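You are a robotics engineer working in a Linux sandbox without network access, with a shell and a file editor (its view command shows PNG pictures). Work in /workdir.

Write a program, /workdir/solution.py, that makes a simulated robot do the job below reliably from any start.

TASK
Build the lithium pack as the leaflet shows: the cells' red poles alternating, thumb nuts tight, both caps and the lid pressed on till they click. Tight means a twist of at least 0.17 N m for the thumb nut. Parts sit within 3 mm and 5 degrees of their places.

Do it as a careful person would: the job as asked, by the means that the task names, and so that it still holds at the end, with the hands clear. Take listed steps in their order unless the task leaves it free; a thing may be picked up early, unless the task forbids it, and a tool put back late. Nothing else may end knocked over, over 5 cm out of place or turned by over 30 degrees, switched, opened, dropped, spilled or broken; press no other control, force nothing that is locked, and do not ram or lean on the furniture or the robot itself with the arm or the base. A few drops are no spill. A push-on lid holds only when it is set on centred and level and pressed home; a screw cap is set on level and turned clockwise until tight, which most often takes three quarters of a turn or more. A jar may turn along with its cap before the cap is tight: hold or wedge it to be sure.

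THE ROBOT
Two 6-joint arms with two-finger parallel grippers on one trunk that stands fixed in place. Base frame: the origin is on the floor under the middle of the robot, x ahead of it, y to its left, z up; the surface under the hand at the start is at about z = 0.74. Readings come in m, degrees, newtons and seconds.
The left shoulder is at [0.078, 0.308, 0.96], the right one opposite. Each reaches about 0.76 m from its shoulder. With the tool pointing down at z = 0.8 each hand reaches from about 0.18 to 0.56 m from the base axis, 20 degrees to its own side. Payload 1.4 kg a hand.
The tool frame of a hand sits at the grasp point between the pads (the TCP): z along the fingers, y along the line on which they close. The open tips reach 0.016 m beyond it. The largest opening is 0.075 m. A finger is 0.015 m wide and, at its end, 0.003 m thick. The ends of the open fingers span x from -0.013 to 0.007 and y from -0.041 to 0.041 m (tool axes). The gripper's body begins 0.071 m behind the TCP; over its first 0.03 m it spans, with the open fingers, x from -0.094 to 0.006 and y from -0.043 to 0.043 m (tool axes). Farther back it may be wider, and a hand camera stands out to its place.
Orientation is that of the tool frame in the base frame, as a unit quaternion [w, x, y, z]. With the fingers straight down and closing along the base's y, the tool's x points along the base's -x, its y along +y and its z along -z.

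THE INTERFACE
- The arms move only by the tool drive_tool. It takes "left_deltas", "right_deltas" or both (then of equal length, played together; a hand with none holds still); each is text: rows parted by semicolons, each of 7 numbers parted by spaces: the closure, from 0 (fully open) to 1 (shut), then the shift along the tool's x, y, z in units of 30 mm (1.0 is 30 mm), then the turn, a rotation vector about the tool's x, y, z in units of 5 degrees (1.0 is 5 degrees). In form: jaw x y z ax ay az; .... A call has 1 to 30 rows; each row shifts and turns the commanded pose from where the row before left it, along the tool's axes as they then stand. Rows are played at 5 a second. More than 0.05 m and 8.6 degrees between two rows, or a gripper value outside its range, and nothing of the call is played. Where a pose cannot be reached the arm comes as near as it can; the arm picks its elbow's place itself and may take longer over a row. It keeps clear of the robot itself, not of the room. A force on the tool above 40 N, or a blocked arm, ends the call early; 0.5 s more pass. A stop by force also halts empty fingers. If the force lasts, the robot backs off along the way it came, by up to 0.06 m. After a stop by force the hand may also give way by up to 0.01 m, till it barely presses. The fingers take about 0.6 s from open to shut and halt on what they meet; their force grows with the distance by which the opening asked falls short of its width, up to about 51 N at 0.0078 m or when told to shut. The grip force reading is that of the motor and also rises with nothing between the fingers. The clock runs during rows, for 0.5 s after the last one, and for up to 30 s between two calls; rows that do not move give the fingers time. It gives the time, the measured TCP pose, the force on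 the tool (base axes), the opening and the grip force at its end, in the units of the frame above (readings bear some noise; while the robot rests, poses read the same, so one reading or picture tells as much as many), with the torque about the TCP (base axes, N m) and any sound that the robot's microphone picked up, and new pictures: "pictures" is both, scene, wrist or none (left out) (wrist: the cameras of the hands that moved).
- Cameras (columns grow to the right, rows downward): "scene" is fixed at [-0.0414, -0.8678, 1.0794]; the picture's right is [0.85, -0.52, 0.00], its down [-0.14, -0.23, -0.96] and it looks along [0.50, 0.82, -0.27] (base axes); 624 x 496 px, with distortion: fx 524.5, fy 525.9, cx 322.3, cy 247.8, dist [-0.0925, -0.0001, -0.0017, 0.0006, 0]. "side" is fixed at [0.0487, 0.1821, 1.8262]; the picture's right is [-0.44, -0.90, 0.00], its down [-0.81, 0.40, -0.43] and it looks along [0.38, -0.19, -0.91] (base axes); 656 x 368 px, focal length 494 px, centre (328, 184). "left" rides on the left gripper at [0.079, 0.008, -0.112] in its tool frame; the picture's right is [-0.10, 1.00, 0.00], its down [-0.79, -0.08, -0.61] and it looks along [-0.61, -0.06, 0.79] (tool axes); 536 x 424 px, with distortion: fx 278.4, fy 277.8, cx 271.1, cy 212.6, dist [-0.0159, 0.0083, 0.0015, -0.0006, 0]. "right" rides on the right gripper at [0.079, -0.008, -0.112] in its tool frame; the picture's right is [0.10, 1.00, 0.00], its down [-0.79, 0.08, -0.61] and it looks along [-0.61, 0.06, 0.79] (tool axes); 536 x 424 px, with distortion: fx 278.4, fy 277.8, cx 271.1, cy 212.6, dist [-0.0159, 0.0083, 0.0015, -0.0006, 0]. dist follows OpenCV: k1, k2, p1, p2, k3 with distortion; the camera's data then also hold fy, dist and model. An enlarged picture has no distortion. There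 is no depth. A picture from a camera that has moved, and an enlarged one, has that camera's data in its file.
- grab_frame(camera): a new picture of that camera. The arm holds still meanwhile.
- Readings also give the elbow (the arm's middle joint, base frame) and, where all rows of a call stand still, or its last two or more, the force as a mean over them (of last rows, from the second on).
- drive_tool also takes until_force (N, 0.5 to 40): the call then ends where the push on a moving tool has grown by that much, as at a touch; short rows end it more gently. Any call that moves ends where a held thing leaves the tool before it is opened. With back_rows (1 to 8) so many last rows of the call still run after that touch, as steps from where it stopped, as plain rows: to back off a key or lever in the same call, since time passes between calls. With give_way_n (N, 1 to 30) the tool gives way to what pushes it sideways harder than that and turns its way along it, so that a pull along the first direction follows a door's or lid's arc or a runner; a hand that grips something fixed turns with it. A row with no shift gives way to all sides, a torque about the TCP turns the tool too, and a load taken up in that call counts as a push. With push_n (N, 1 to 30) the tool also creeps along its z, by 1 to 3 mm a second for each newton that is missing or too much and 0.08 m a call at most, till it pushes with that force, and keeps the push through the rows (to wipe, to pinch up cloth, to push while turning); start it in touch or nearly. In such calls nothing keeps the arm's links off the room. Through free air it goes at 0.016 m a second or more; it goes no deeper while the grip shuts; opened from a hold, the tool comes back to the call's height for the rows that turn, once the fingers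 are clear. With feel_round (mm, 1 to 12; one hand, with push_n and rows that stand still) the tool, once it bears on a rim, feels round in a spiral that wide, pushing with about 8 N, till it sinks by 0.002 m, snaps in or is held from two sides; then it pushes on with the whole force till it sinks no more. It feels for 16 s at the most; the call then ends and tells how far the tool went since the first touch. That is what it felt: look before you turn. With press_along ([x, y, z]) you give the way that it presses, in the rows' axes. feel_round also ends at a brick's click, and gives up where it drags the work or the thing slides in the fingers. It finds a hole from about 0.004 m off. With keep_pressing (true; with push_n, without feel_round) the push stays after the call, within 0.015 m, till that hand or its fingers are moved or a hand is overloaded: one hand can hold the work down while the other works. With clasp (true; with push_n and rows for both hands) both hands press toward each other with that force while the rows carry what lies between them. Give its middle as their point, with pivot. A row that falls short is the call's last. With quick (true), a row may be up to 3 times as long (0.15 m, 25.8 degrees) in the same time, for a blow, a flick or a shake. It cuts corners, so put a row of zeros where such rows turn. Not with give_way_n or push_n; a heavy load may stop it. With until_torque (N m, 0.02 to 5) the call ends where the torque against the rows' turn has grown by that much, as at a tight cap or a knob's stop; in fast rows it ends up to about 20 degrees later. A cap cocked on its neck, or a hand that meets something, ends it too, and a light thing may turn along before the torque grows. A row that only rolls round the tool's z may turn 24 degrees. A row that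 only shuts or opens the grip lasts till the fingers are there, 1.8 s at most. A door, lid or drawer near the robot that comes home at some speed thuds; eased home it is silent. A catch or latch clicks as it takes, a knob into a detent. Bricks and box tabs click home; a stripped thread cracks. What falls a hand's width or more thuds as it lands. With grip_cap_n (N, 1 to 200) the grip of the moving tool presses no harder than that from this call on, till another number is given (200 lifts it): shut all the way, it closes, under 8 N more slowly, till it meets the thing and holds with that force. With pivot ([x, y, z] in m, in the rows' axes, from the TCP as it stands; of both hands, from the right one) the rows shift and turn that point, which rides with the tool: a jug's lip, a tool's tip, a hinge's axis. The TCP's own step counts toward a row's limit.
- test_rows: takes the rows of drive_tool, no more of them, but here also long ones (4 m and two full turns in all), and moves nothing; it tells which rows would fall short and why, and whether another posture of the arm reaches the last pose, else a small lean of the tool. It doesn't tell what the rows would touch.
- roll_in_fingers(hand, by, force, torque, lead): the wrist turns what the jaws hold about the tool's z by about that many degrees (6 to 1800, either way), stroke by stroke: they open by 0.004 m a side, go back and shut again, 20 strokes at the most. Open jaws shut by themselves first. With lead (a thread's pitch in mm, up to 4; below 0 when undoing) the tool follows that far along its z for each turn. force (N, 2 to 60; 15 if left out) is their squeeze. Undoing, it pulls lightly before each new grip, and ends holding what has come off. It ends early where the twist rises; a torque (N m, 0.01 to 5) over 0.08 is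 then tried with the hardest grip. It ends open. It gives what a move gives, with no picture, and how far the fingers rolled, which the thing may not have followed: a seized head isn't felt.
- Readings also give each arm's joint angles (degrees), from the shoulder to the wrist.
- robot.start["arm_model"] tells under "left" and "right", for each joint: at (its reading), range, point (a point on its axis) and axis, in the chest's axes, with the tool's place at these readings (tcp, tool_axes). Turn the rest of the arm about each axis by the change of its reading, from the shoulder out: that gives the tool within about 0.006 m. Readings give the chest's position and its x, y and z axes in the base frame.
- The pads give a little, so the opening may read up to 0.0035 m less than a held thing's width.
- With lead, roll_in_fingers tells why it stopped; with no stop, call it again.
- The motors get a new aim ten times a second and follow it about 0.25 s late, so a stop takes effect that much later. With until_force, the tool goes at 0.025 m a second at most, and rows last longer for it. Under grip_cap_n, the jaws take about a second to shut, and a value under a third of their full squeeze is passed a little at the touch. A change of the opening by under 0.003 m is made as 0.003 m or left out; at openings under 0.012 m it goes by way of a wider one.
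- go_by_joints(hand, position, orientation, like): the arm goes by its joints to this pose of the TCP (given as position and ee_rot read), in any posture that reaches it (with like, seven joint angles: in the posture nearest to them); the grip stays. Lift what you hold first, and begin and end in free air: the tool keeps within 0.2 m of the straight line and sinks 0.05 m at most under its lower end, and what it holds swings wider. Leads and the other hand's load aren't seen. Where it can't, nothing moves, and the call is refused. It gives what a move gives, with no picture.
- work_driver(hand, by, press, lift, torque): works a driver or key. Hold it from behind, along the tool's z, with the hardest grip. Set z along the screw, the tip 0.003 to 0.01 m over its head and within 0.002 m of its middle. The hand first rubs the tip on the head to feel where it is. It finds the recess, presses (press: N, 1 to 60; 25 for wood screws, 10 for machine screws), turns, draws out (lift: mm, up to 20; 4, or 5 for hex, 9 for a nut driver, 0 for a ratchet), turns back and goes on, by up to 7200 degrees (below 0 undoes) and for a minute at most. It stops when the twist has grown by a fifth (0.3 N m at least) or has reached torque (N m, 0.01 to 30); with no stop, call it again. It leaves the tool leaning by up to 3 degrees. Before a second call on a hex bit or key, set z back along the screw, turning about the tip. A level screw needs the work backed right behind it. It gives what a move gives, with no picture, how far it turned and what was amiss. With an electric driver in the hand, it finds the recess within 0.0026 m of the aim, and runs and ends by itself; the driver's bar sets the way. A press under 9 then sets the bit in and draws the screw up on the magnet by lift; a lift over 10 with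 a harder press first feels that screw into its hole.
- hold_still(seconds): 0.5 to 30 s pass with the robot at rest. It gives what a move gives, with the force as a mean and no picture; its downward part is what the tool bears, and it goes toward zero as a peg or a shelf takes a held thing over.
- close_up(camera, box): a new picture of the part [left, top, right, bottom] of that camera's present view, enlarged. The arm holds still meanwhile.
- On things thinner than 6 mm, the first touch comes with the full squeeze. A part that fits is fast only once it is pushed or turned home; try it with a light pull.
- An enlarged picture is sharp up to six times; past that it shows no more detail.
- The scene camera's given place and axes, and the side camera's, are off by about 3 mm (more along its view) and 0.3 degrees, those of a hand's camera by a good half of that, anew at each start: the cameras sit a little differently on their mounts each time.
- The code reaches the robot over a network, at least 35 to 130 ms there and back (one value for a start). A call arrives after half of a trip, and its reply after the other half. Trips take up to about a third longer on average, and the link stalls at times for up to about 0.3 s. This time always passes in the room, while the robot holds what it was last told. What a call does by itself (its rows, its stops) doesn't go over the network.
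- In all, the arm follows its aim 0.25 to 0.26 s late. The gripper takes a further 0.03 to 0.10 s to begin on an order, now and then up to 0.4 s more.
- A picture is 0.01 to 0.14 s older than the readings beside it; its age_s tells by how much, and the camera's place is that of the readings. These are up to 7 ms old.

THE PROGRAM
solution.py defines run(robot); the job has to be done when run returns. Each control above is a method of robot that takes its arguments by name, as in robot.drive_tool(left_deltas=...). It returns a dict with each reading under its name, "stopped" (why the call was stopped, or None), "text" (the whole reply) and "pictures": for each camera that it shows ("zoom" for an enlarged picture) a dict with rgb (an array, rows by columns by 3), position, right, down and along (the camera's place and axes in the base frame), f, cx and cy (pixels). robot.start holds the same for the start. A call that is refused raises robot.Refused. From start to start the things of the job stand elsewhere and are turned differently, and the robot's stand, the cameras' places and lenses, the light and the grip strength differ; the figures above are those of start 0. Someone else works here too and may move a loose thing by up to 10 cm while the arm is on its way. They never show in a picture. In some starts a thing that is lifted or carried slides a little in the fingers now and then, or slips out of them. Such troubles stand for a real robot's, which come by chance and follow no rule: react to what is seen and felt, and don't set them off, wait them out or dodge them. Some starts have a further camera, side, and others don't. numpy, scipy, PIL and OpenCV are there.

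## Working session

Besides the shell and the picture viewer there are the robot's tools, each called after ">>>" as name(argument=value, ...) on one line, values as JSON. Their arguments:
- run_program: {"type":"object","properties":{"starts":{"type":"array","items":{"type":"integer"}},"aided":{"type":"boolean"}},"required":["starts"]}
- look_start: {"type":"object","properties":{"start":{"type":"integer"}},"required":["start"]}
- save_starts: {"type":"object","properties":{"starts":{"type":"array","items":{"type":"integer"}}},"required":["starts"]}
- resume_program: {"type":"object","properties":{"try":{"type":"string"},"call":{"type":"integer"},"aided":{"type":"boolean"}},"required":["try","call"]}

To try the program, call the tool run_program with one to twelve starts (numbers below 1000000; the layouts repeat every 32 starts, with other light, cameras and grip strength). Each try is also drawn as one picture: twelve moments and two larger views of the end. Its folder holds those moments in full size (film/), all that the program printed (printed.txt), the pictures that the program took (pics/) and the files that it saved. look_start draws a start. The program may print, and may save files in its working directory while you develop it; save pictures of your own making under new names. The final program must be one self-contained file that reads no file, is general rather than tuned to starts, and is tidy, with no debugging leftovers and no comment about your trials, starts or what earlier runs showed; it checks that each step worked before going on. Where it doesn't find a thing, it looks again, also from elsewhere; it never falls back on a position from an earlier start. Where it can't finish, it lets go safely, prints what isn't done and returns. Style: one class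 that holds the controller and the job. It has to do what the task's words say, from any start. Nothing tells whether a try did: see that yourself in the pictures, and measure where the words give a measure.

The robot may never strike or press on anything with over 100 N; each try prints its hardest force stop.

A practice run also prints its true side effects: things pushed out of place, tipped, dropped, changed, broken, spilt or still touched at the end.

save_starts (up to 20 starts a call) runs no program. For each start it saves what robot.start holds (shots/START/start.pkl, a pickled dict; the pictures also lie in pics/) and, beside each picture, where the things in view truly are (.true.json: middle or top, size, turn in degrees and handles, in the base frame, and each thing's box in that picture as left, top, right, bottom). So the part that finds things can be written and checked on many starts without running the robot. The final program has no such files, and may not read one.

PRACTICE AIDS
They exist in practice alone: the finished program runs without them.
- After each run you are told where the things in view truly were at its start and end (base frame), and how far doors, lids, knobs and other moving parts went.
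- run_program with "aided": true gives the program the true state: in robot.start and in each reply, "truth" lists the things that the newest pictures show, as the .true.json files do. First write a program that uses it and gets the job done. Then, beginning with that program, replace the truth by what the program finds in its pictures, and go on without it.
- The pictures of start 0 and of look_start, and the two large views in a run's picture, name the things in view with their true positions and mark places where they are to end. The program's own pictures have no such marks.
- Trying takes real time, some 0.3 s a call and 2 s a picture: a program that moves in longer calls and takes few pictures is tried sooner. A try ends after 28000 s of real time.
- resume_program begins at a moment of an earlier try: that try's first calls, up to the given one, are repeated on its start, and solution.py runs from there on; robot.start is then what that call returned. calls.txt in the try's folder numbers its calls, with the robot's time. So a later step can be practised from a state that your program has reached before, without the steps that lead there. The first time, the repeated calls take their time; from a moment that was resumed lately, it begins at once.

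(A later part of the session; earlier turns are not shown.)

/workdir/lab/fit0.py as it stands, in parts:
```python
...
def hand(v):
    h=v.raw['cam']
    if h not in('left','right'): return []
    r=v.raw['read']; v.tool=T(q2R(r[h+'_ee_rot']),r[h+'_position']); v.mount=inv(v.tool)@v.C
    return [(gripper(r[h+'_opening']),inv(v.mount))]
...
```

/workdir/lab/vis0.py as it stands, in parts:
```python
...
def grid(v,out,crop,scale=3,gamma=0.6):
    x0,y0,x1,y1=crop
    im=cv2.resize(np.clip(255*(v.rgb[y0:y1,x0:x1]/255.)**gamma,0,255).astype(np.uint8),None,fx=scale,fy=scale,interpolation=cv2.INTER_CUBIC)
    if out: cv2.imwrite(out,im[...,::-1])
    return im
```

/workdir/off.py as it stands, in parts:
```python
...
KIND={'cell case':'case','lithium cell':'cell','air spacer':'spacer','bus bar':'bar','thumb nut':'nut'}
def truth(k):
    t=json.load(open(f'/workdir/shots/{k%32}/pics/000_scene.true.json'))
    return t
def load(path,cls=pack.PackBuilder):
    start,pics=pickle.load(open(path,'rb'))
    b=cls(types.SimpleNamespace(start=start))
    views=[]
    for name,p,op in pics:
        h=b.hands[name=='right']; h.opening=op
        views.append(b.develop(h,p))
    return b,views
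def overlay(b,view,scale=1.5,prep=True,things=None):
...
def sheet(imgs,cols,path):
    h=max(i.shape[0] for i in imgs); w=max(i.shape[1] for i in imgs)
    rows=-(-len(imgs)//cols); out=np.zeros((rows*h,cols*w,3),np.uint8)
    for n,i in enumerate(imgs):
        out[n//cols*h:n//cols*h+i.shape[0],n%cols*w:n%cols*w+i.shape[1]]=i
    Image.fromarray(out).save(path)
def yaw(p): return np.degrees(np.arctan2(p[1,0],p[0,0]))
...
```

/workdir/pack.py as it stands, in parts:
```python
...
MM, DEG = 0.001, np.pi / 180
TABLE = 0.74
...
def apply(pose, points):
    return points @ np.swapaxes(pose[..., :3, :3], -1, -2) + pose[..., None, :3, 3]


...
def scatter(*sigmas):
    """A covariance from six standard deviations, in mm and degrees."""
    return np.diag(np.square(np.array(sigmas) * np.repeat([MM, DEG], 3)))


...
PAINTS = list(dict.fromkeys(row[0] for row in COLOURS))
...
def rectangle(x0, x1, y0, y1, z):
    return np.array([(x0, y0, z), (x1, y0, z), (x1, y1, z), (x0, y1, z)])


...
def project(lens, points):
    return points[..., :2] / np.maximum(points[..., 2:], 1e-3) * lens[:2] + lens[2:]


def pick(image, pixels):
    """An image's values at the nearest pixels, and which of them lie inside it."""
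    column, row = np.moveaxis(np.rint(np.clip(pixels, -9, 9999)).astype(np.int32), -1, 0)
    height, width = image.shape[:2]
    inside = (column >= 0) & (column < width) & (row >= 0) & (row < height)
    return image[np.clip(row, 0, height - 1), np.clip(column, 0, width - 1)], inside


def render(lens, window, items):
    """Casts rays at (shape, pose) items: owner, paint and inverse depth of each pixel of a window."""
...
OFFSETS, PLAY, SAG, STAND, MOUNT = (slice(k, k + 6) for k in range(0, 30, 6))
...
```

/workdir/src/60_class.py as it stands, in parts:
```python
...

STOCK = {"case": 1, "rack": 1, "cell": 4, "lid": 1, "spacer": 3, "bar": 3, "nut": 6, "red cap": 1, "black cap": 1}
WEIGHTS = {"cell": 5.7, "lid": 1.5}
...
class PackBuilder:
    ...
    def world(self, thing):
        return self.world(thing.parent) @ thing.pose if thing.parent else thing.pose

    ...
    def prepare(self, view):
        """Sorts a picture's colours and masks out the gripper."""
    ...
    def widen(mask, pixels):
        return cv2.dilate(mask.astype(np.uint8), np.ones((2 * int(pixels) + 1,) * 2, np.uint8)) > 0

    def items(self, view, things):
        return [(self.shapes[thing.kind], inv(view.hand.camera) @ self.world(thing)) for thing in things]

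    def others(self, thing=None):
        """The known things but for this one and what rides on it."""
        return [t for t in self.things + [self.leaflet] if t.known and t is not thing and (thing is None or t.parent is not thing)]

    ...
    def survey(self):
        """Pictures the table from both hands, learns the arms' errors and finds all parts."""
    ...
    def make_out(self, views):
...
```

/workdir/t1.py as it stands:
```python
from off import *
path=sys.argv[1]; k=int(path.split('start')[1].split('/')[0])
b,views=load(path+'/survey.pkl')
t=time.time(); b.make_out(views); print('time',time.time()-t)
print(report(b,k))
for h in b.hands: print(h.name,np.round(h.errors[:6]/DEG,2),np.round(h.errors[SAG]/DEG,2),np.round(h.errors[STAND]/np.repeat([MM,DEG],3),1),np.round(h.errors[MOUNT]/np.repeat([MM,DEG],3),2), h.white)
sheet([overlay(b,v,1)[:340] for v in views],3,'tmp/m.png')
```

>>> run_program(starts=[9,10,11,12,13,14,15])

```text
start 9: the program ran to its end; ended at 45 s after 28 calls; force stops 0; side effects: none; picture: runs/011_start9/film.png
truly, at the start (base frame, m): cell case middle [0.399, 0.124, 0.774], turned -81.0 degrees; lithium cell middle [0.363, 0.319, 0.798], turned 130.0 degrees; lithium cell middle [0.252, -0.026, 0.798], turned 174.0 degrees; lithium cell middle [0.347, 0.455, 0.798], turned 101.0 degrees; lithium cell middle [0.543, 0.214, 0.798], turned 49.0 degrees; air spacer middle [0.482, 0.438, 0.779], turned -63.0 degrees; air spacer middle [0.507, 0.389, 0.779], turned -63.0 degrees; air spacer middle [0.532, 0.34, 0.779], turned -63.0 degrees; bus bar middle [0.555, -0.021, 0.747], turned 93.0 degrees; bus bar middle [0.278, -0.457, 0.747], turned -2.0 degrees; bus bar middle [0.497, -0.445, 0.747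], turned 170.0 degrees; thumb nut middle [0.455, -0.107, 0.752], turned 15.0 degrees; thumb nut middle [0.56, 0.095, 0.752], turned -85.0 degrees; thumb nut middle [0.354, -0.149, 0.752], turned -102.0 degrees; thumb nut middle [0.3, -0.127, 0.752], turned -1.0 degrees; thumb nut middle [0.39, -0.34, 0.752], turned 2.0 degrees
truly, at the end (base frame, m): cell case middle [0.399, 0.124, 0.774], turned -81.0 degrees; lithium cell middle [0.363, 0.319, 0.798], turned 130.0 degrees; lithium cell middle [0.252, -0.026, 0.798], turned 174.0 degrees; lithium cell middle [0.347, 0.455, 0.798], turned 101.0 degrees; lithium cell middle [0.543, 0.214, 0.798], turned 49.0 degrees; air spacer middle [0.482, 0.438, 0.779], turned -63.0 degrees; air spacer middle [0.507, 0.389, 0.779], turned -63.0 degrees; air spacer middle [0.532, 0.34, 0.779], turned -63.0 degrees; bus bar middle [0.555, -0.021, 0.747], turned 93.0 degrees; bus bar middle [0.278, -0.457, 0.747], turned -2.0 degrees; bus bar middle [0.497, -0.445, 0.747], turned 170.0 degrees; thumb nut middle [0.455, -0.107, 0.752], turned 15.0 degrees; thumb nut middle [0.56, 0.095, 0.752], turned -85.0 degrees; thumb nut middle [0.354, -0.149, 0.752], turned -102.0 degrees; thumb nut middle [0.3, -0.127, 0.752], turned -1.0 degrees; thumb nut middle [0.39, -0.34, 0.752], turned 2.0 degrees

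start 10: the program ran to its end; ended at 44 s after 28 calls; force stops 0; side effects: none; picture: runs/011_start10/film.png
truly, at the start (base frame, m): cell case middle [0.39, -0.025, 0.774], turned -93.0 degrees; lithium cell middle [0.294, 0.143, 0.798], turned 141.0 degrees; lithium cell middle [0.219, 0.249, 0.798], turned 29.0 degrees; lithium cell middle [0.357, 0.402, 0.798], turned -86.0 degrees; lithium cell middle [0.245, 0.399, 0.798], turned 131.0 degrees; air spacer middle [0.426, 0.254, 0.779], turned -70.0 degrees; air spacer middle [0.445, 0.202, 0.779], turned -70.0 degrees; air spacer middle [0.464, 0.151, 0.779], turned -70.0 degrees; bus bar middle [0.328, -0.313, 0.747], turned -120.0 degrees; bus bar middle [0.294, -0.39, 0.747], turned 18.0 degrees; bus bar middle [0.211, -0.189, 0.747], turned -156.0 degrees; thumb nut middle [0.488, -0.035, 0.752], turned 95.0 degrees; thumb nut middle [0.272, -0.059, 0.752], turned 49.0 degrees; thumb nut middle [0.243, 0.0, 0.752], turned -105.0 degrees; thumb nut middle [0.215, -0.127, 0.752], turned 165.0 degrees; thumb nut middle [0.216, -0.465, 0.752], turned -109.0 degrees
truly, at the end (base frame, m): cell case middle [0.39, -0.025, 0.774], turned -93.0 degrees; lithium cell middle [0.294, 0.143, 0.798], turned 141.0 degrees; lithium cell middle [0.219, 0.249, 0.798], turned 29.0 degrees; lithium cell middle [0.357, 0.402, 0.798], turned -86.0 degrees; lithium cell middle [0.245, 0.399, 0.798], turned 131.0 degrees; air spacer middle [0.426, 0.254, 0.779], turned -70.0 degrees; air spacer middle [0.445, 0.202, 0.779], turned -70.0 degrees; air spacer middle [0.464, 0.151, 0.779], turned -70.0 degrees; bus bar middle [0.328, -0.313, 0.747], turned -120.0 degrees; bus bar middle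 [0.294, -0.39, 0.747], turned 18.0 degrees; bus bar middle [0.211, -0.189, 0.747], turned -156.0 degrees; thumb nut middle [0.488, -0.035, 0.752], turned 95.0 degrees; thumb nut middle [0.272, -0.059, 0.752], turned 49.0 degrees; thumb nut middle [0.243, 0.0, 0.752], turned -105.0 degrees; thumb nut middle [0.215, -0.127, 0.752], turned 165.0 degrees; thumb nut middle [0.216, -0.465, 0.752], turned -109.0 degrees

start 11: the program ran to its end; ended at 43 s after 28 calls; force stops 0; side effects: none; picture: runs/011_start11/film.png
truly, at the start (base frame, m): cell case middle [0.404, -0.115, 0.774], turned -116.0 degrees; lithium cell middle [0.198, 0.176, 0.798], turned 159.0 degrees; lithium cell middle [0.295, 0.229, 0.798], turned -17.0 degrees; lithium cell middle [0.399, 0.351, 0.798], turned -59.0 degrees; lithium cell middle [0.258, 0.072, 0.798], turned 135.0 degrees; air spacer middle [0.442, 0.258, 0.779], turned -101.0 degrees; air spacer middle [0.432, 0.204, 0.779], turned -101.0 degrees; air spacer middle [0.422, 0.15, 0.779], turned -101.0 degrees; bus bar middle [0.31, -0.413, 0.747], turned -177.0 degrees; bus bar middle [0.355, -0.562, 0.747], turned 67.0 degrees; bus bar middle [0.24, -0.546, 0.747], turned 105.0 degrees; thumb nut middle [0.348, 0.06, 0.752], turned -61.0 degrees; thumb nut middle [0.293, -0.617, 0.752], turned 25.0 degrees; thumb nut middle [0.398, -0.276, 0.752], turned 64.0 degrees; thumb nut middle [0.207, -0.192, 0.752], turned -143.0 degrees; thumb nut middle [0.228, -0.261, 0.752], turned -84.0 degrees
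truly, at the end (base frame, m): cell case middle [0.404, -0.115, 0.774], turned -116.0 degrees; lithium cell middle [0.198, 0.176, 0.798], turned 159.0 degrees; lithium cell middle [0.295, 0.229, 0.798], turned -17.0 degrees; lithium cell middle [0.399, 0.351, 0.798], turned -59.0 degrees; lithium cell middle [0.258, 0.072, 0.798], turned 135.0 degrees; air spacer middle [0.442, 0.258, 0.779], turned -101.0 degrees; air spacer middle [0.432, 0.204, 0.779], turned -101.0 degrees; air spacer middle [0.422, 0.15, 0.779], turned -101.0 degrees; bus bar middle [0.31, -0.413, 0.747], turned -177.0 degrees; bus bar middle [0.355, -0.562, 0.747], turned 67.0 degrees; bus bar middle [0.24, -0.546, 0.747], turned 105.0 degrees; thumb nut middle [0.348, 0.06, 0.752], turned -61.0 degrees; thumb nut middle [0.293, -0.617, 0.752], turned 25.0 degrees; thumb nut middle [0.398, -0.276, 0.752], turned 64.0 degrees; thumb nut middle [0.207, -0.192, 0.752], turned -143.0 degrees; thumb nut middle [0.228, -0.261, 0.752], turned -84.0 degrees

start 12: the program ran to its end; ended at 43 s after 28 calls; force stops 0; side effects: none; picture: runs/011_start12/film.png
truly, at the start (base frame, m): cell case middle [0.463, 0.06, 0.774], turned 131.0 degrees; lithium cell middle [0.592, 0.318, 0.798], turned 3.0 degrees; lithium cell middle [0.31, 0.305, 0.798], turned -24.0 degrees; lithium cell middle [0.29, 0.419, 0.798], turned -163.0 degrees; lithium cell middle [0.288, 0.151, 0.798], turned 1.0 degrees; air spacer middle [0.46, 0.383, 0.779], turned -69.0 degrees; air spacer middle [0.479, 0.331, 0.779], turned -69.0 degrees; air spacer middle [0.499, 0.28, 0.779], turned -69.0 degrees; bus bar middle [0.35, -0.302, 0.747], turned 3.0 degrees; bus bar middle [0.529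, -0.429, 0.747], turned -37.0 degrees; bus bar middle [0.352, -0.374, 0.747], turned 104.0 degrees; thumb nut middle [0.27, 0.007, 0.752], turned -127.0 degrees; thumb nut middle [0.445, -0.169, 0.752], turned -47.0 degrees; thumb nut middle [0.242, 0.072, 0.752], turned -41.0 degrees; thumb nut middle [0.254, -0.427, 0.752], turned -160.0 degrees; thumb nut middle [0.26, -0.241, 0.752], turned -177.0 degrees
truly, at the end (base frame, m): cell case middle [0.463, 0.06, 0.774], turned 131.0 degrees; lithium cell middle [0.592, 0.318, 0.798], turned 3.0 degrees; lithium cell middle [0.31, 0.305, 0.798], turned -24.0 degrees; lithium cell middle [0.29, 0.419, 0.798], turned -163.0 degrees; lithium cell middle [0.288, 0.151, 0.798], turned 1.0 degrees; air spacer middle [0.46, 0.383, 0.779], turned -69.0 degrees; air spacer middle [0.479, 0.331, 0.779], turned -69.0 degrees; air spacer middle [0.499, 0.28, 0.779], turned -69.0 degrees; bus bar middle [0.35, -0.302, 0.747], turned 3.0 degrees; bus bar middle [0.529, -0.429, 0.747], turned -37.0 degrees; bus bar middle [0.352, -0.374, 0.747], turned 104.0 degrees; thumb nut middle [0.27, 0.007, 0.752], turned -127.0 degrees; thumb nut middle [0.445, -0.169, 0.752], turned -47.0 degrees; thumb nut middle [0.242, 0.072, 0.752], turned -41.0 degrees; thumb nut middle [0.254, -0.427, 0.752], turned -160.0 degrees; thumb nut middle [0.26, -0.241, 0.752], turned -177.0 degrees

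start 13: the program ran to its end; ended at 44 s after 28 calls; force stops 0; side effects: none; picture: runs/011_start13/film.png
truly, at the start (base frame, m): cell case middle [0.531, -0.104, 0.774], turned 173.0 degrees; lithium cell middle [0.43, 0.08, 0.798], turned -66.0 degrees; lithium cell middle [0.396, 0.244, 0.798], turned -24.0 degrees; lithium cell middle [0.423, 0.457, 0.798], turned 42.0 degrees; lithium cell middle [0.32, 0.074, 0.798], turned 92.0 degrees; air spacer middle [0.612, 0.286, 0.779], turned -93.0 degrees; air spacer middle [0.609, 0.231, 0.779], turned -93.0 degrees; air spacer middle [0.606, 0.176, 0.779], turned -93.0 degrees; bus bar middle [0.315, -0.157, 0.747], turned 44.0 degrees; bus bar middle [0.386, -0.408, 0.747], turned 44.0 degrees; bus bar middle [0.428, -0.581, 0.747], turned -30.0 degrees; thumb nut middle [0.37, -0.042, 0.752], turned -178.0 degrees; thumb nut middle [0.361, -0.322, 0.752], turned 59.0 degrees; thumb nut middle [0.439, -0.524, 0.752], turned 65.0 degrees; thumb nut middle [0.391, -0.12, 0.752], turned -66.0 degrees; thumb nut middle [0.282, -0.282, 0.752], turned 62.0 degrees
truly, at the end (base frame, m): cell case middle [0.531, -0.104, 0.774], turned 173.0 degrees; lithium cell middle [0.43, 0.08, 0.798], turned -66.0 degrees; lithium cell middle [0.396, 0.244, 0.798], turned -24.0 degrees; lithium cell middle [0.423, 0.457, 0.798], turned 42.0 degrees; lithium cell middle [0.32, 0.074, 0.798], turned 92.0 degrees; air spacer middle [0.612, 0.286, 0.779], turned -93.0 degrees; air spacer middle [0.609, 0.231, 0.779], turned -93.0 degrees; air spacer middle [0.606, 0.176, 0.779], turned -93.0 degrees; bus bar middle [0.315, -0.157, 0.747], turned 44.0 degrees; bus bar middle [0.386, -0.408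, 0.747], turned 44.0 degrees; bus bar middle [0.428, -0.581, 0.747], turned -30.0 degrees; thumb nut middle [0.37, -0.042, 0.752], turned -178.0 degrees; thumb nut middle [0.361, -0.322, 0.752], turned 59.0 degrees; thumb nut middle [0.439, -0.524, 0.752], turned 65.0 degrees; thumb nut middle [0.391, -0.12, 0.752], turned -66.0 degrees; thumb nut middle [0.282, -0.282, 0.752], turned 62.0 degrees

start 14: the program ran to its end; ended at 43 s after 28 calls; force stops 0; side effects: none; picture: runs/011_start14/film.png
truly, at the start (base frame, m): cell case middle [0.472, 0.033, 0.774], turned 115.0 degrees; lithium cell middle [0.441, 0.443, 0.798], turned 0.0 degrees; lithium cell middle [0.262, 0.43, 0.798], turned -146.0 degrees; lithium cell middle [0.365, 0.24, 0.798], turned 62.0 degrees; lithium cell middle [0.335, 0.138, 0.798], turned 162.0 degrees; air spacer middle [0.495, 0.328, 0.779], turned -79.0 degrees; air spacer middle [0.505, 0.274, 0.779], turned -79.0 degrees; air spacer middle [0.516, 0.22, 0.779], turned -79.0 degrees; bus bar middle [0.403, -0.347, 0.747], turned -125.0 degrees; bus bar middle [0.341, -0.137, 0.747], turned -16.0 degrees; bus bar middle [0.268, -0.422, 0.747], turned 83.0 degrees; thumb nut middle [0.25, -0.184, 0.752], turned 144.0 degrees; thumb nut middle [0.559, -0.113, 0.752], turned 85.0 degrees; thumb nut middle [0.579, -0.17, 0.752], turned -9.0 degrees; thumb nut middle [0.393, -0.266, 0.752], turned 20.0 degrees; thumb nut middle [0.434, -0.189, 0.752], turned -32.0 degrees
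truly, at the end (base frame, m): cell case middle [0.472, 0.033, 0.774], turned 115.0 degrees; lithium cell middle [0.441, 0.443, 0.798], turned 0.0 degrees; lithium cell middle [0.262, 0.43, 0.798], turned -146.0 degrees; lithium cell middle [0.365, 0.24, 0.798], turned 62.0 degrees; lithium cell middle [0.335, 0.138, 0.798], turned 162.0 degrees; air spacer middle [0.495, 0.328, 0.779], turned -79.0 degrees; air spacer middle [0.505, 0.274, 0.779], turned -79.0 degrees; air spacer middle [0.516, 0.22, 0.779], turned -79.0 degrees; bus bar middle [0.403, -0.347, 0.747], turned -125.0 degrees; bus bar middle [0.341, -0.137, 0.747], turned -16.0 degrees; bus bar middle [0.268, -0.422, 0.747], turned 83.0 degrees; thumb nut middle [0.25, -0.184, 0.752], turned 144.0 degrees; thumb nut middle [0.559, -0.113, 0.752], turned 85.0 degrees; thumb nut middle [0.579, -0.17, 0.752], turned -9.0 degrees; thumb nut middle [0.393, -0.266, 0.752], turned 20.0 degrees; thumb nut middle [0.434, -0.189, 0.752], turned -32.0 degrees

start 15: the program ran to its end; ended at 43 s after 28 calls; force stops 0; side effects: none; picture: runs/011_start15/film.png
truly, at the start (base frame, m): cell case middle [0.507, 0.024, 0.774], turned 60.0 degrees; lithium cell middle [0.435, 0.284, 0.798], turned -175.0 degrees; lithium cell middle [0.496, 0.188, 0.798], turned 78.0 degrees; lithium cell middle [0.373, 0.425, 0.798], turned 75.0 degrees; lithium cell middle [0.367, 0.183, 0.798], turned -12.0 degrees; air spacer middle [0.632, 0.393, 0.779], turned -107.0 degrees; air spacer middle [0.616, 0.34, 0.779], turned -107.0 degrees; air spacer middle [0.599, 0.288, 0.779], turned -107.0 degrees; bus bar middle [0.36, -0.172, 0.747], turned 25.0 degrees; bus bar middle [0.439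, -0.364, 0.747], turned 142.0 degrees; bus bar middle [0.631, -0.164, 0.747], turned 83.0 degrees; thumb nut middle [0.36, -0.004, 0.752], turned 58.0 degrees; thumb nut middle [0.591, -0.439, 0.752], turned -97.0 degrees; thumb nut middle [0.496, -0.162, 0.752], turned 40.0 degrees; thumb nut middle [0.643, -0.086, 0.752], turned 75.0 degrees; thumb nut middle [0.376, 0.046, 0.752], turned 149.0 degrees
truly, at the end (base frame, m): cell case middle [0.507, 0.024, 0.774], turned 60.0 degrees; lithium cell middle [0.435, 0.284, 0.798], turned -175.0 degrees; lithium cell middle [0.496, 0.188, 0.798], turned 78.0 degrees; lithium cell middle [0.373, 0.425, 0.798], turned 75.0 degrees; lithium cell middle [0.367, 0.183, 0.798], turned -12.0 degrees; air spacer middle [0.632, 0.393, 0.779], turned -107.0 degrees; air spacer middle [0.616, 0.34, 0.779], turned -107.0 degrees; air spacer middle [0.599, 0.288, 0.779], turned -107.0 degrees; bus bar middle [0.36, -0.172, 0.747], turned 25.0 degrees; bus bar middle [0.439, -0.364, 0.747], turned 142.0 degrees; bus bar middle [0.631, -0.164, 0.747], turned 83.0 degrees; thumb nut middle [0.36, -0.004, 0.752], turned 58.0 degrees; thumb nut middle [0.591, -0.439, 0.752], turned -97.0 degrees; thumb nut middle [0.496, -0.162, 0.752], turned 40.0 degrees; thumb nut middle [0.643, -0.086, 0.752], turned 75.0 degrees; thumb nut middle [0.376, 0.046, 0.752], turned 149.0 degrees
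```

```bash
cd /workdir
cat >> off.py <<'EOF'
def surveys():
    return sorted(glob.glob('/workdir/runs/*/survey.pkl'),key=lambda p:int(p.split('start')[1].split('/')[0]))
def number(path): return int(path.split('start')[1].split('/')[0])
def score(b,k):
    """errors after removing a common planar motion"""
    T=truth(k)['things']; pairs=[]; out=[]
    for t in b.things:
        if not t.known: out.append(f'NO:{t.name}'); continue
        p=b.world(t); c=[x for x in T if KIND.get(x['name'])==t.kind]
        if not c:
            if t.kind!='rack': out.append(f'{t.kind[0]}({p[0,3]:.2f},{p[1,3]:.2f})')
            continue
        x=min(c,key=lambda x:norm(np.array(x['centre'][:2])-p[:2,3]))
        if norm(p[:2,3]-x['centre'][:2])>0.035: out.append(f'{t.kind}?({p[0,3]:.2f},{p[1,3]:.2f})'); continue
        pairs.append((t,p,x))
    P=np.array([p[:2,3] for _,p,_ in pairs]); Q=np.array([x['centre'][:2] for _,_,x in pairs])
    m=(P-Q).mean(0); a=P-P.mean(0); c=Q-Q.mean(0); th=np.arctan2((c[:,0]*a[:,1]-c[:,1]*a[:,0]).sum(),(a*c).sum())
    R=np.array([[np.cos(th),-np.sin(th)],[np.sin(th),np.cos(th)]]); e=norm(a-c@R.T,axis=1)*1000
    for (t,p,x),d in zip(pairs,e):
        per=180 if t.kind in('bar','spacer') else 360
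        dy=0 if t.kind=='nut' else (yaw(p)-np.degrees(th)-x['yaw']+per/2)%per-per/2
        if d>6 or abs(dy)>3: out.append(f'{t.name}[{d:.0f}mm,{dy:.0f}deg]')
    return f'{k}: n={len(pairs)} bias({m[0]*1000:.0f},{m[1]*1000:.0f},{np.degrees(th):.1f}) rms {np.sqrt((e**2).mean()):.1f} '+' '.join(out)
EOF
cat > t2.py <<'EOF'
from off import *
from multiprocessing import Pool
def one(path):
    k=number(path); b,views=load(path); t=time.time()
    try: b.make_out(views)
    except Exception as e:
        import traceback; return f'{k}: '+traceback.format_exc()[-400:]
    b.robot=None
    for v in views: v.shades=v.blocked=v.rgb=None
    pickle.dump((b,views),open(f'tmp/made{k}.pkl','wb'))
    return score(b,k)+f' t={time.time()-t:.0f}'
if __name__=='__main__':
    ps=[p for p in surveys() if len(sys.argv)<2 or str(number(p)) in sys.argv[1:]]
    with Pool(2) as pool:
        for r in pool.imap(one,ps): print(r,flush=True)
EOF
python3 t2.py
```

```text
0: n=15 bias(11,3,0.6) rms 0.4 NO:cell 5 l(0.57,-0.32) nut?(0.72,-0.31) r(0.48,-0.41) b(0.16,0.43) t=8
1: n=15 bias(19,-1,0.6) rms 14.4 l(0.42,-0.30) nut?(0.31,-0.46) NO:nut 18 r(0.42,-0.06) b(0.57,-0.31) case 0[22mm,-1deg] cell 2[21mm,-0deg] cell 3[9mm,-1deg] cell 4[22mm,-0deg] cell 5[21mm,0deg] spacer 7[18mm,-2deg] spacer 8[17mm,-1deg] spacer 9[16mm,-1deg] bar 10[7mm,-1deg] nut 14[10mm,0deg] nut 15[7mm,0deg] t=8
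2: n=16 bias(1,-1,-0.5) rms 2.9 l(0.70,-0.29) nut?(0.55,-0.11) r(0.40,-0.34) b(0.38,-0.42) cell 5[7mm,1deg] t=8
3: n=16 bias(-16,-7,-0.2) rms 1.3 l(0.58,-0.35) NO:nut 18 r(0.30,-0.32) b(0.29,-0.21) t=7
4: n=16 bias(-4,2,0.1) rms 0.5 l(0.53,-0.25) nut?(0.48,0.02) r(0.31,-0.26) b(0.15,0.44) t=6
5: n=12 bias(-5,-6,-0.6) rms 4.9 NO:rack 1 l(0.62,-0.50) NO:spacer 7 NO:spacer 8 NO:spacer 9 NO:nut 15 NO:nut 18 r(0.49,-0.48) b(0.52,0.02) case 0[16mm,-0deg] t=7
6: n=16 bias(1,7,0.9) rms 0.6 l(0.39,-0.12) nut?(0.28,0.03) r(0.64,-0.15) b(0.41,-0.29) t=5
7: n=15 bias(8,5,0.3) rms 0.8 l(0.55,-0.34) NO:bar 12 nut?(0.44,-0.14) r(0.31,-0.47) b(0.49,-0.19) t=6
8: n=13 bias(-1,7,0.7) rms 1.7 NO:cell 5 l(0.69,-0.34) NO:nut 13 nut?(0.57,-0.23) NO:nut 18 r(0.39,-0.03) b(0.50,-0.06) t=7
9: n=17 bias(3,1,1.1) rms 0.9 l(0.52,-0.26) r(0.25,-0.14) b(0.39,-0.23) t=6
10: n=16 bias(-16,-4,-1.5) rms 0.5 l(0.45,-0.35) nut?(0.28,-0.47) r(0.36,-0.17) b(0.22,-0.30) t=6
11: n=16 bias(-11,15,0.4) rms 0.6 l(0.52,-0.52) nut?(0.52,-0.37) r(0.34,-0.33) b(0.18,-0.46) t=8
12: n=16 bias(-7,-3,-0.4) rms 0.4 l(0.64,-0.31) nut?(0.35,-0.15) r(0.22,-0.05) b(0.41,-0.12) t=5
13: n=16 bias(-7,-4,-0.5) rms 0.6 l(0.61,-0.43) nut?(0.42,-0.20) r(0.27,-0.50) b(0.41,-0.48) t=6
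14: n=14 bias(-0,-6,-0.1) rms 1.0 case?(0.09,-0.39) NO:cell 5 l(0.63,-0.35) nut?(0.42,-0.51) r(0.45,-0.46) b(0.31,-0.35) t=8
15: n=15 bias(-23,-8,-0.1) rms 1.0 l(0.71,-0.34) NO:bar 12 nut?(0.39,-0.24) r(0.34,-0.32) b(0.13,0.43) t=6
```

```bash
cd /workdir && cat > t3.py <<'EOF'
from off import *
k=int(sys.argv[1]); b,views=pickle.load(open(f'tmp/made{k}.pkl','rb'))
for h in b.hands: print(h.name,np.round(h.errors[:6]/DEG,2),np.round(h.errors[SAG]/DEG,2),np.round(h.errors[STAND]/np.repeat([MM,DEG],3),1),np.round(h.errors[MOUNT]/np.repeat([MM,DEG],3),2), h.white)
sel=[int(a) for a in sys.argv[2:]] or range(len(views))
for v in views: v.rgb=v.raw.astype(np.float32)
s=1 if len(sel)>4 else 1.6
sheet([overlay(b,views[i],s)[:int(320*s)] for i in sel],3 if len(sel)>4 else 2,'tmp/m.png')
EOF
python3 t3.py 1
```

```text
left [ 0.3  -0.41  0.5  -2.77 -0.73 -2.27] [0.   0.08 0.07 0.57 1.04 0.  ] [-11.5  -3.    1.8   0.   -0.5   0.2] [ 1.39  0.53  0.06  0.15 -0.02  0.12] [181. 177. 168.]
right [-0.05  1.04  0.36  3.58 -0.78 -2.04] [0.   0.09 0.07 0.65 1.04 0.  ] [41.6 -1.  -2.9  0.3 -1.8 -0. ] [ 0.89  0.91  1.38 -0.14 -0.05  0.14] [163. 160. 149.]
```

View /workdir/tmp/m.png

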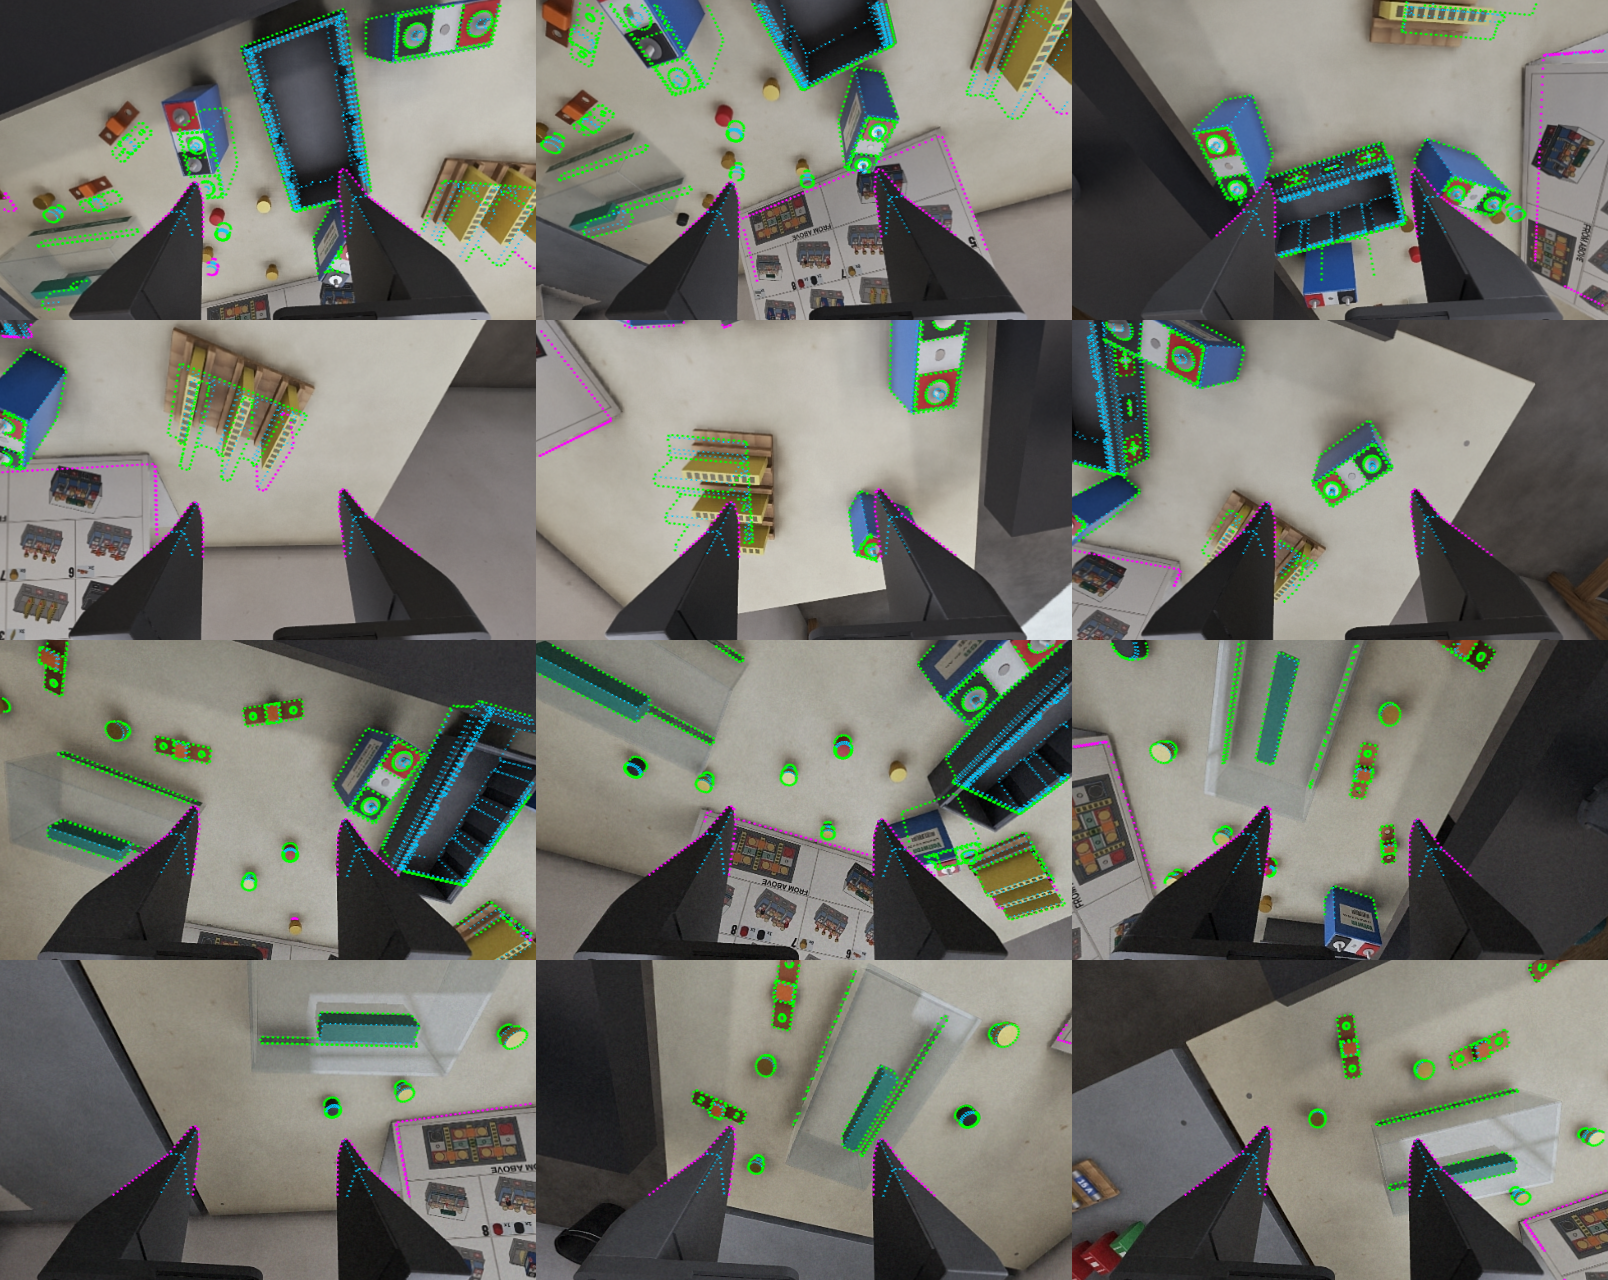

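```bash
cd /workdir && cat > t4.py <<'EOF'
from off import *
rng=np.random.default_rng(0); S={}
for k in (0,3,4,6,7,9,10,11,12,13,15):
    b,views=pickle.load(open(f'tmp/made{k}.pkl','rb'))
    for v in views:
        b.prepare(v); things=b.others()
        sc=render(v.lens,v.whole,b.items(v,things))
        sm=cv2.GaussianBlur(v.raw,(0,0),0.7).astype(float)
        L=np.log(sm/v.hand.white+0.08); F=np.stack([L[...,0]-L[...,1],L[...,2]-L[...,1],L.max(-1)],-1)
        for n,t in enumerate(things):
            if not any(t is s for s in v.seen) or (t.kind=='black cap' and b.world(t)[0,3]<0.17): continue
            for p in np.unique(sc.paint[sc.owner==n]):
                m=cv2.erode(np.uint8((sc.owner==n)&(sc.paint==p)&~v.blocked),np.ones((3,3)))>0
                f=F[m]
                if len(f): S.setdefault((t.kind,PAINTS[p]),[]).append(np.c_[f,np.full(len(f),k)][rng.permutation(len(f))[:150]])
        # table: near known things' feet
        pts=np.c_[rng.uniform(0.31,0.58,3000),rng.uniform(-0.45,0.45,3000),np.full(3000,TABLE)]
        px=project(v.lens,apply(inv(v.hand.camera),pts)); free,ins=pick(~b.widen((sc.owner>=0)|v.blocked,2),px)
        f=pick(F,px)[0][free&ins][:300]; S.setdefault(('','table'),[]).append(np.c_[f,np.full(len(f),k)])
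        near=b.widen(sc.owner>=0,6)&~b.widen((sc.owner>=0)|v.blocked,2); ok,ins=pick(near,px)
        f=pick(F,px)[0][ok&ins][:300]; S.setdefault(('near','table'),[]).append(np.c_[f,np.full(len(f),k)])
S={k:np.vstack(v) for k,v in S.items()}
pickle.dump(S,open('tmp/colours.pkl','wb'))
import matplotlib; matplotlib.use('Agg'); import matplotlib.pyplot as plt
fig,ax=plt.subplots(4,5,figsize=(20,14))
for a,(key,f) in zip(ax.ravel(),S.items()):
    f=f[rng.permutation(len(f))[:5000]]
    a.scatter(f[:,0],f[:,1],c=f[:,2],s=2,vmin=-1.6,vmax=0.4,cmap='jet'); a.set_title(str(key)); a.set_xlim(-0.9,1.4); a.set_ylim(-1,0.9); a.grid()
plt.tight_layout(); plt.savefig('tmp/m.png',dpi=90)
EOF
python3 t4.py
```

```text
Traceback (most recent call last):
  File "/workdir/t4.py", line 24, in <module>
    import matplotlib; matplotlib.use('Agg'); import matplotlib.pyplot as plt
    ^^^^^^^^^^^^^^^^^
ModuleNotFoundError: No module named 'matplotlib'
```

```bash
cd /workdir && sed -i '/^import matplotlib/,$d' t4.py && cat > t5.py <<'EOF'
from off import *
S=pickle.load(open('tmp/colours.pkl','rb')); rng=np.random.default_rng(0); imgs=[]
for key,f in S.items():
    f=f[rng.permutation(len(f))[:6000]]; im=np.full((300,360,3),255,np.uint8)
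    X_=lambda a:((a+0.9)/2.3*360).astype(int); Y_=lambda a:((0.9-a)/1.9*300).astype(int)
    for g in np.arange(-1,1.5,0.5):
        cv2.line(im,(int(X_(np.array(g))),0),(int(X_(np.array(g))),300),(200,200,200) if g else (90,90,90)); cv2.line(im,(0,int(Y_(np.array(g)))),(360,int(Y_(np.array(g)))),(200,200,200) if g else (90,90,90))
    col=cv2.applyColorMap(np.uint8(np.clip((f[:,2]+1.6)/2,0,1)*255)[:,None],cv2.COLORMAP_JET)[:,0,::-1]
    im[np.clip(Y_(f[:,1]),0,299),np.clip(X_(f[:,0]),0,359)]=col
    cv2.putText(im,' '.join(key),(4,16),0,0.55,(0,0,0),1); cv2.rectangle(im,(0,0),(359,299),(0,0,0)); imgs.append(im)
sheet(imgs,5,'tmp/m.png')
EOF
python3 t5.py
```

```text
(no output)
```

View /workdir/tmp/m.png

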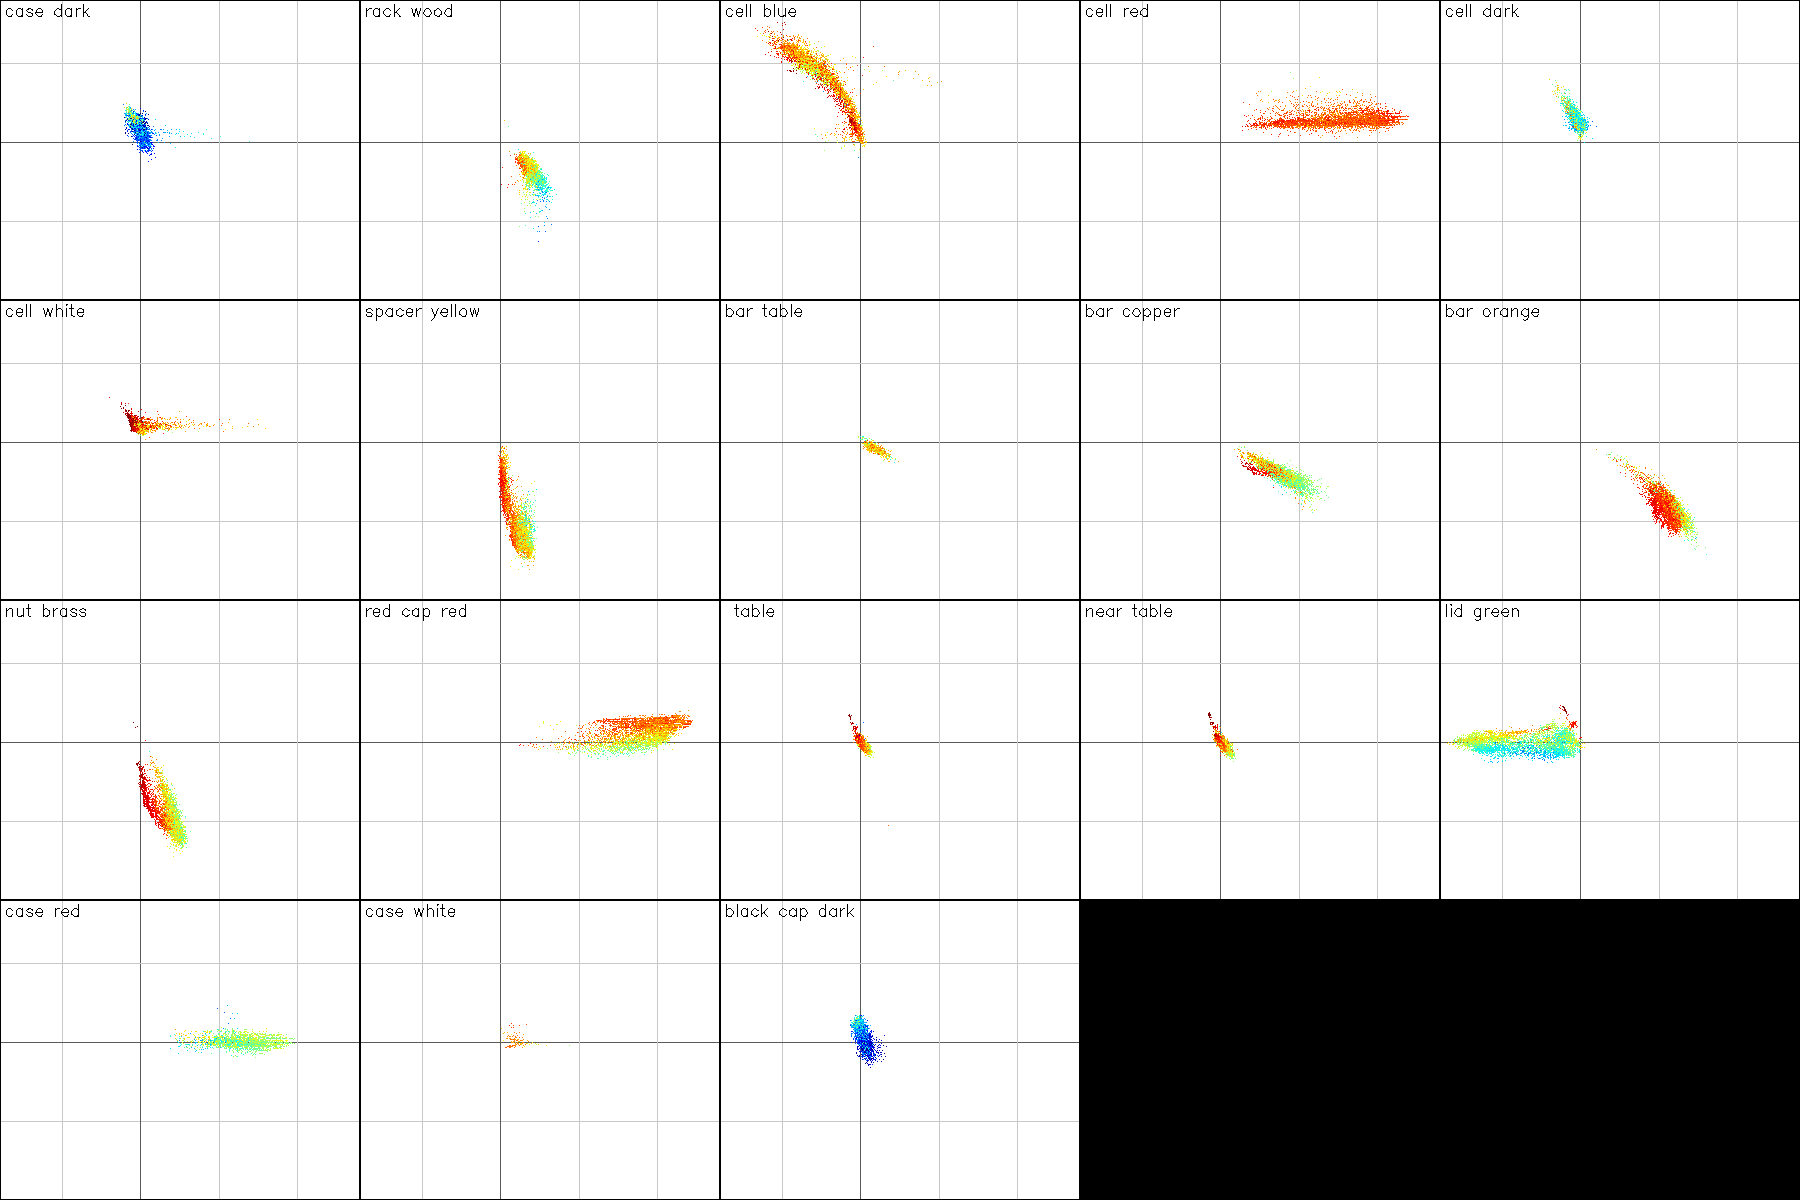

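```bash
cd /workdir && cat > t6.py <<'EOF'
import pickle, numpy as np
S=pickle.load(open('tmp/colours.pkl','rb')); rng=np.random.default_rng(0)
def take(*keys,n=4000): return np.vstack([S[k][rng.integers(len(S[k]),size=n),:3] for k in keys])
D={}
D['table']=take(('','table'),('near','table'),('near','table')); D['table']=D['table'][D['table'][:,1]<0.09]
f=take(('cell','blue')); D['blue']=f[(f[:,1]>0.27)&(f[:,0]<0)]
f=take(('cell','red'),('red cap','red'),('case','red')); D['red']=f[f[:,0]>0.3]
f=take(('case','dark'),('cell','dark'),('black cap','dark')); D['dark']=f[(f[:,0]<0.12)&(f[:,1]<0.27)&(f[:,2]<-0.35)]
f=take(('spacer','yellow'),('nut','brass')); D['yellow']=f[f[:,1]<-0.17]
f=take(('rack','wood'),('bar','copper'),('bar','copper')); D['brown']=f[(f[:,1]>-0.4)&(f[:,0]>0.11)]
f=take(('bar','orange')); D['orange']=f[f[:,0]>0.36]
f=take(('cell','white')); D['white']=f[f[:,0]<0.07]
f=take(('lid','green')); D['green']=f[f[:,0]<-0.1]
N=dict(table=3,blue=2,red=3,dark=2,yellow=4,brown=3,orange=2,white=2,green=3)
for p,f in D.items():
    n=N[p]; best=None
    for rep in range(6):
        mu=f[rng.integers(len(f),size=n)]; sd=np.tile(f.std(0),(n,1)); w=np.ones(n)/n
        for it in range(60):
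            ll=-0.5*(((f[:,None]-mu)/sd)**2).sum(2)-np.log(sd).sum(1)+np.log(w); m=ll.max(1,keepdims=True); r=np.exp(ll-m); tot=(np.log(r.sum(1))+m[:,0]).mean(); r/=r.sum(1,keepdims=True)
            w=r.mean(0); mu=r.T@f/r.sum(0)[:,None]; sd=np.sqrt(np.einsum('ik,ikj->kj',r,(f[:,None]-mu)**2)/r.sum(0)[:,None]+np.array([0.015,0.018,0.1])**2)
        if best is None or tot>best[0]: best=(tot,mu,sd,w)
    _,mu,sd,w=best
    print(f'    "{p}": ['+', '.join('('+', '.join(f'{v:.2f}' for v in np.r_[m,s])+')' for m,s in zip(mu,sd))+'],',np.round(w,2))
EOF
python3 t6.py
```

```text
    "table": [(0.04, -0.04, -0.30, 0.02, 0.03, 0.20), (0.00, -0.00, 0.01, 0.02, 0.03, 0.17), (-0.00, 0.01, -0.49, 0.03, 0.05, 0.25)], [0.21 0.78 0.01]
    "blue": [(-0.18, 0.37, -0.17, 0.06, 0.06, 0.26), (-0.37, 0.53, -0.19, 0.08, 0.06, 0.24)], [0.37 0.63]
    "red": [(0.64, 0.13, -0.02, 0.17, 0.05, 0.15), (0.99, 0.12, -0.07, 0.10, 0.04, 0.15), (0.70, -0.00, -0.53, 0.16, 0.04, 0.19)], [0.2  0.36 0.43]
    "dark": [(0.02, 0.01, -1.25, 0.03, 0.05, 0.26), (-0.02, 0.12, -0.86, 0.03, 0.04, 0.27)], [0.26 0.74]
    "yellow": [(0.13, -0.56, -0.19, 0.04, 0.08, 0.21), (0.16, -0.38, -0.35, 0.03, 0.08, 0.23), (0.21, -0.55, -0.39, 0.04, 0.07, 0.20), (0.03, -0.31, 0.05, 0.03, 0.09, 0.19)], [0.36 0.07 0.38 0.19]
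    "brown": [(0.38, -0.20, -0.33, 0.05, 0.03, 0.25), (0.47, -0.25, -0.54, 0.06, 0.04, 0.19), (0.20, -0.17, -0.34, 0.04, 0.05, 0.27)], [0.38 0.2  0.42]
    "orange": [(0.62, -0.47, -0.19, 0.04, 0.06, 0.28), (0.53, -0.39, 0.04, 0.05, 0.07, 0.18)], [0.42 0.58]
    "white": [(-0.04, 0.10, 0.25, 0.02, 0.03, 0.16), (-0.00, 0.09, -0.14, 0.03, 0.03, 0.24)], [0.75 0.25]
    "green": [(-0.16, 0.02, -0.61, 0.05, 0.06, 0.28), (-0.59, 0.02, -0.41, 0.14, 0.03, 0.17), (-0.44, -0.04, -0.81, 0.17, 0.03, 0.16)], [0.27 0.37 0.37]
```

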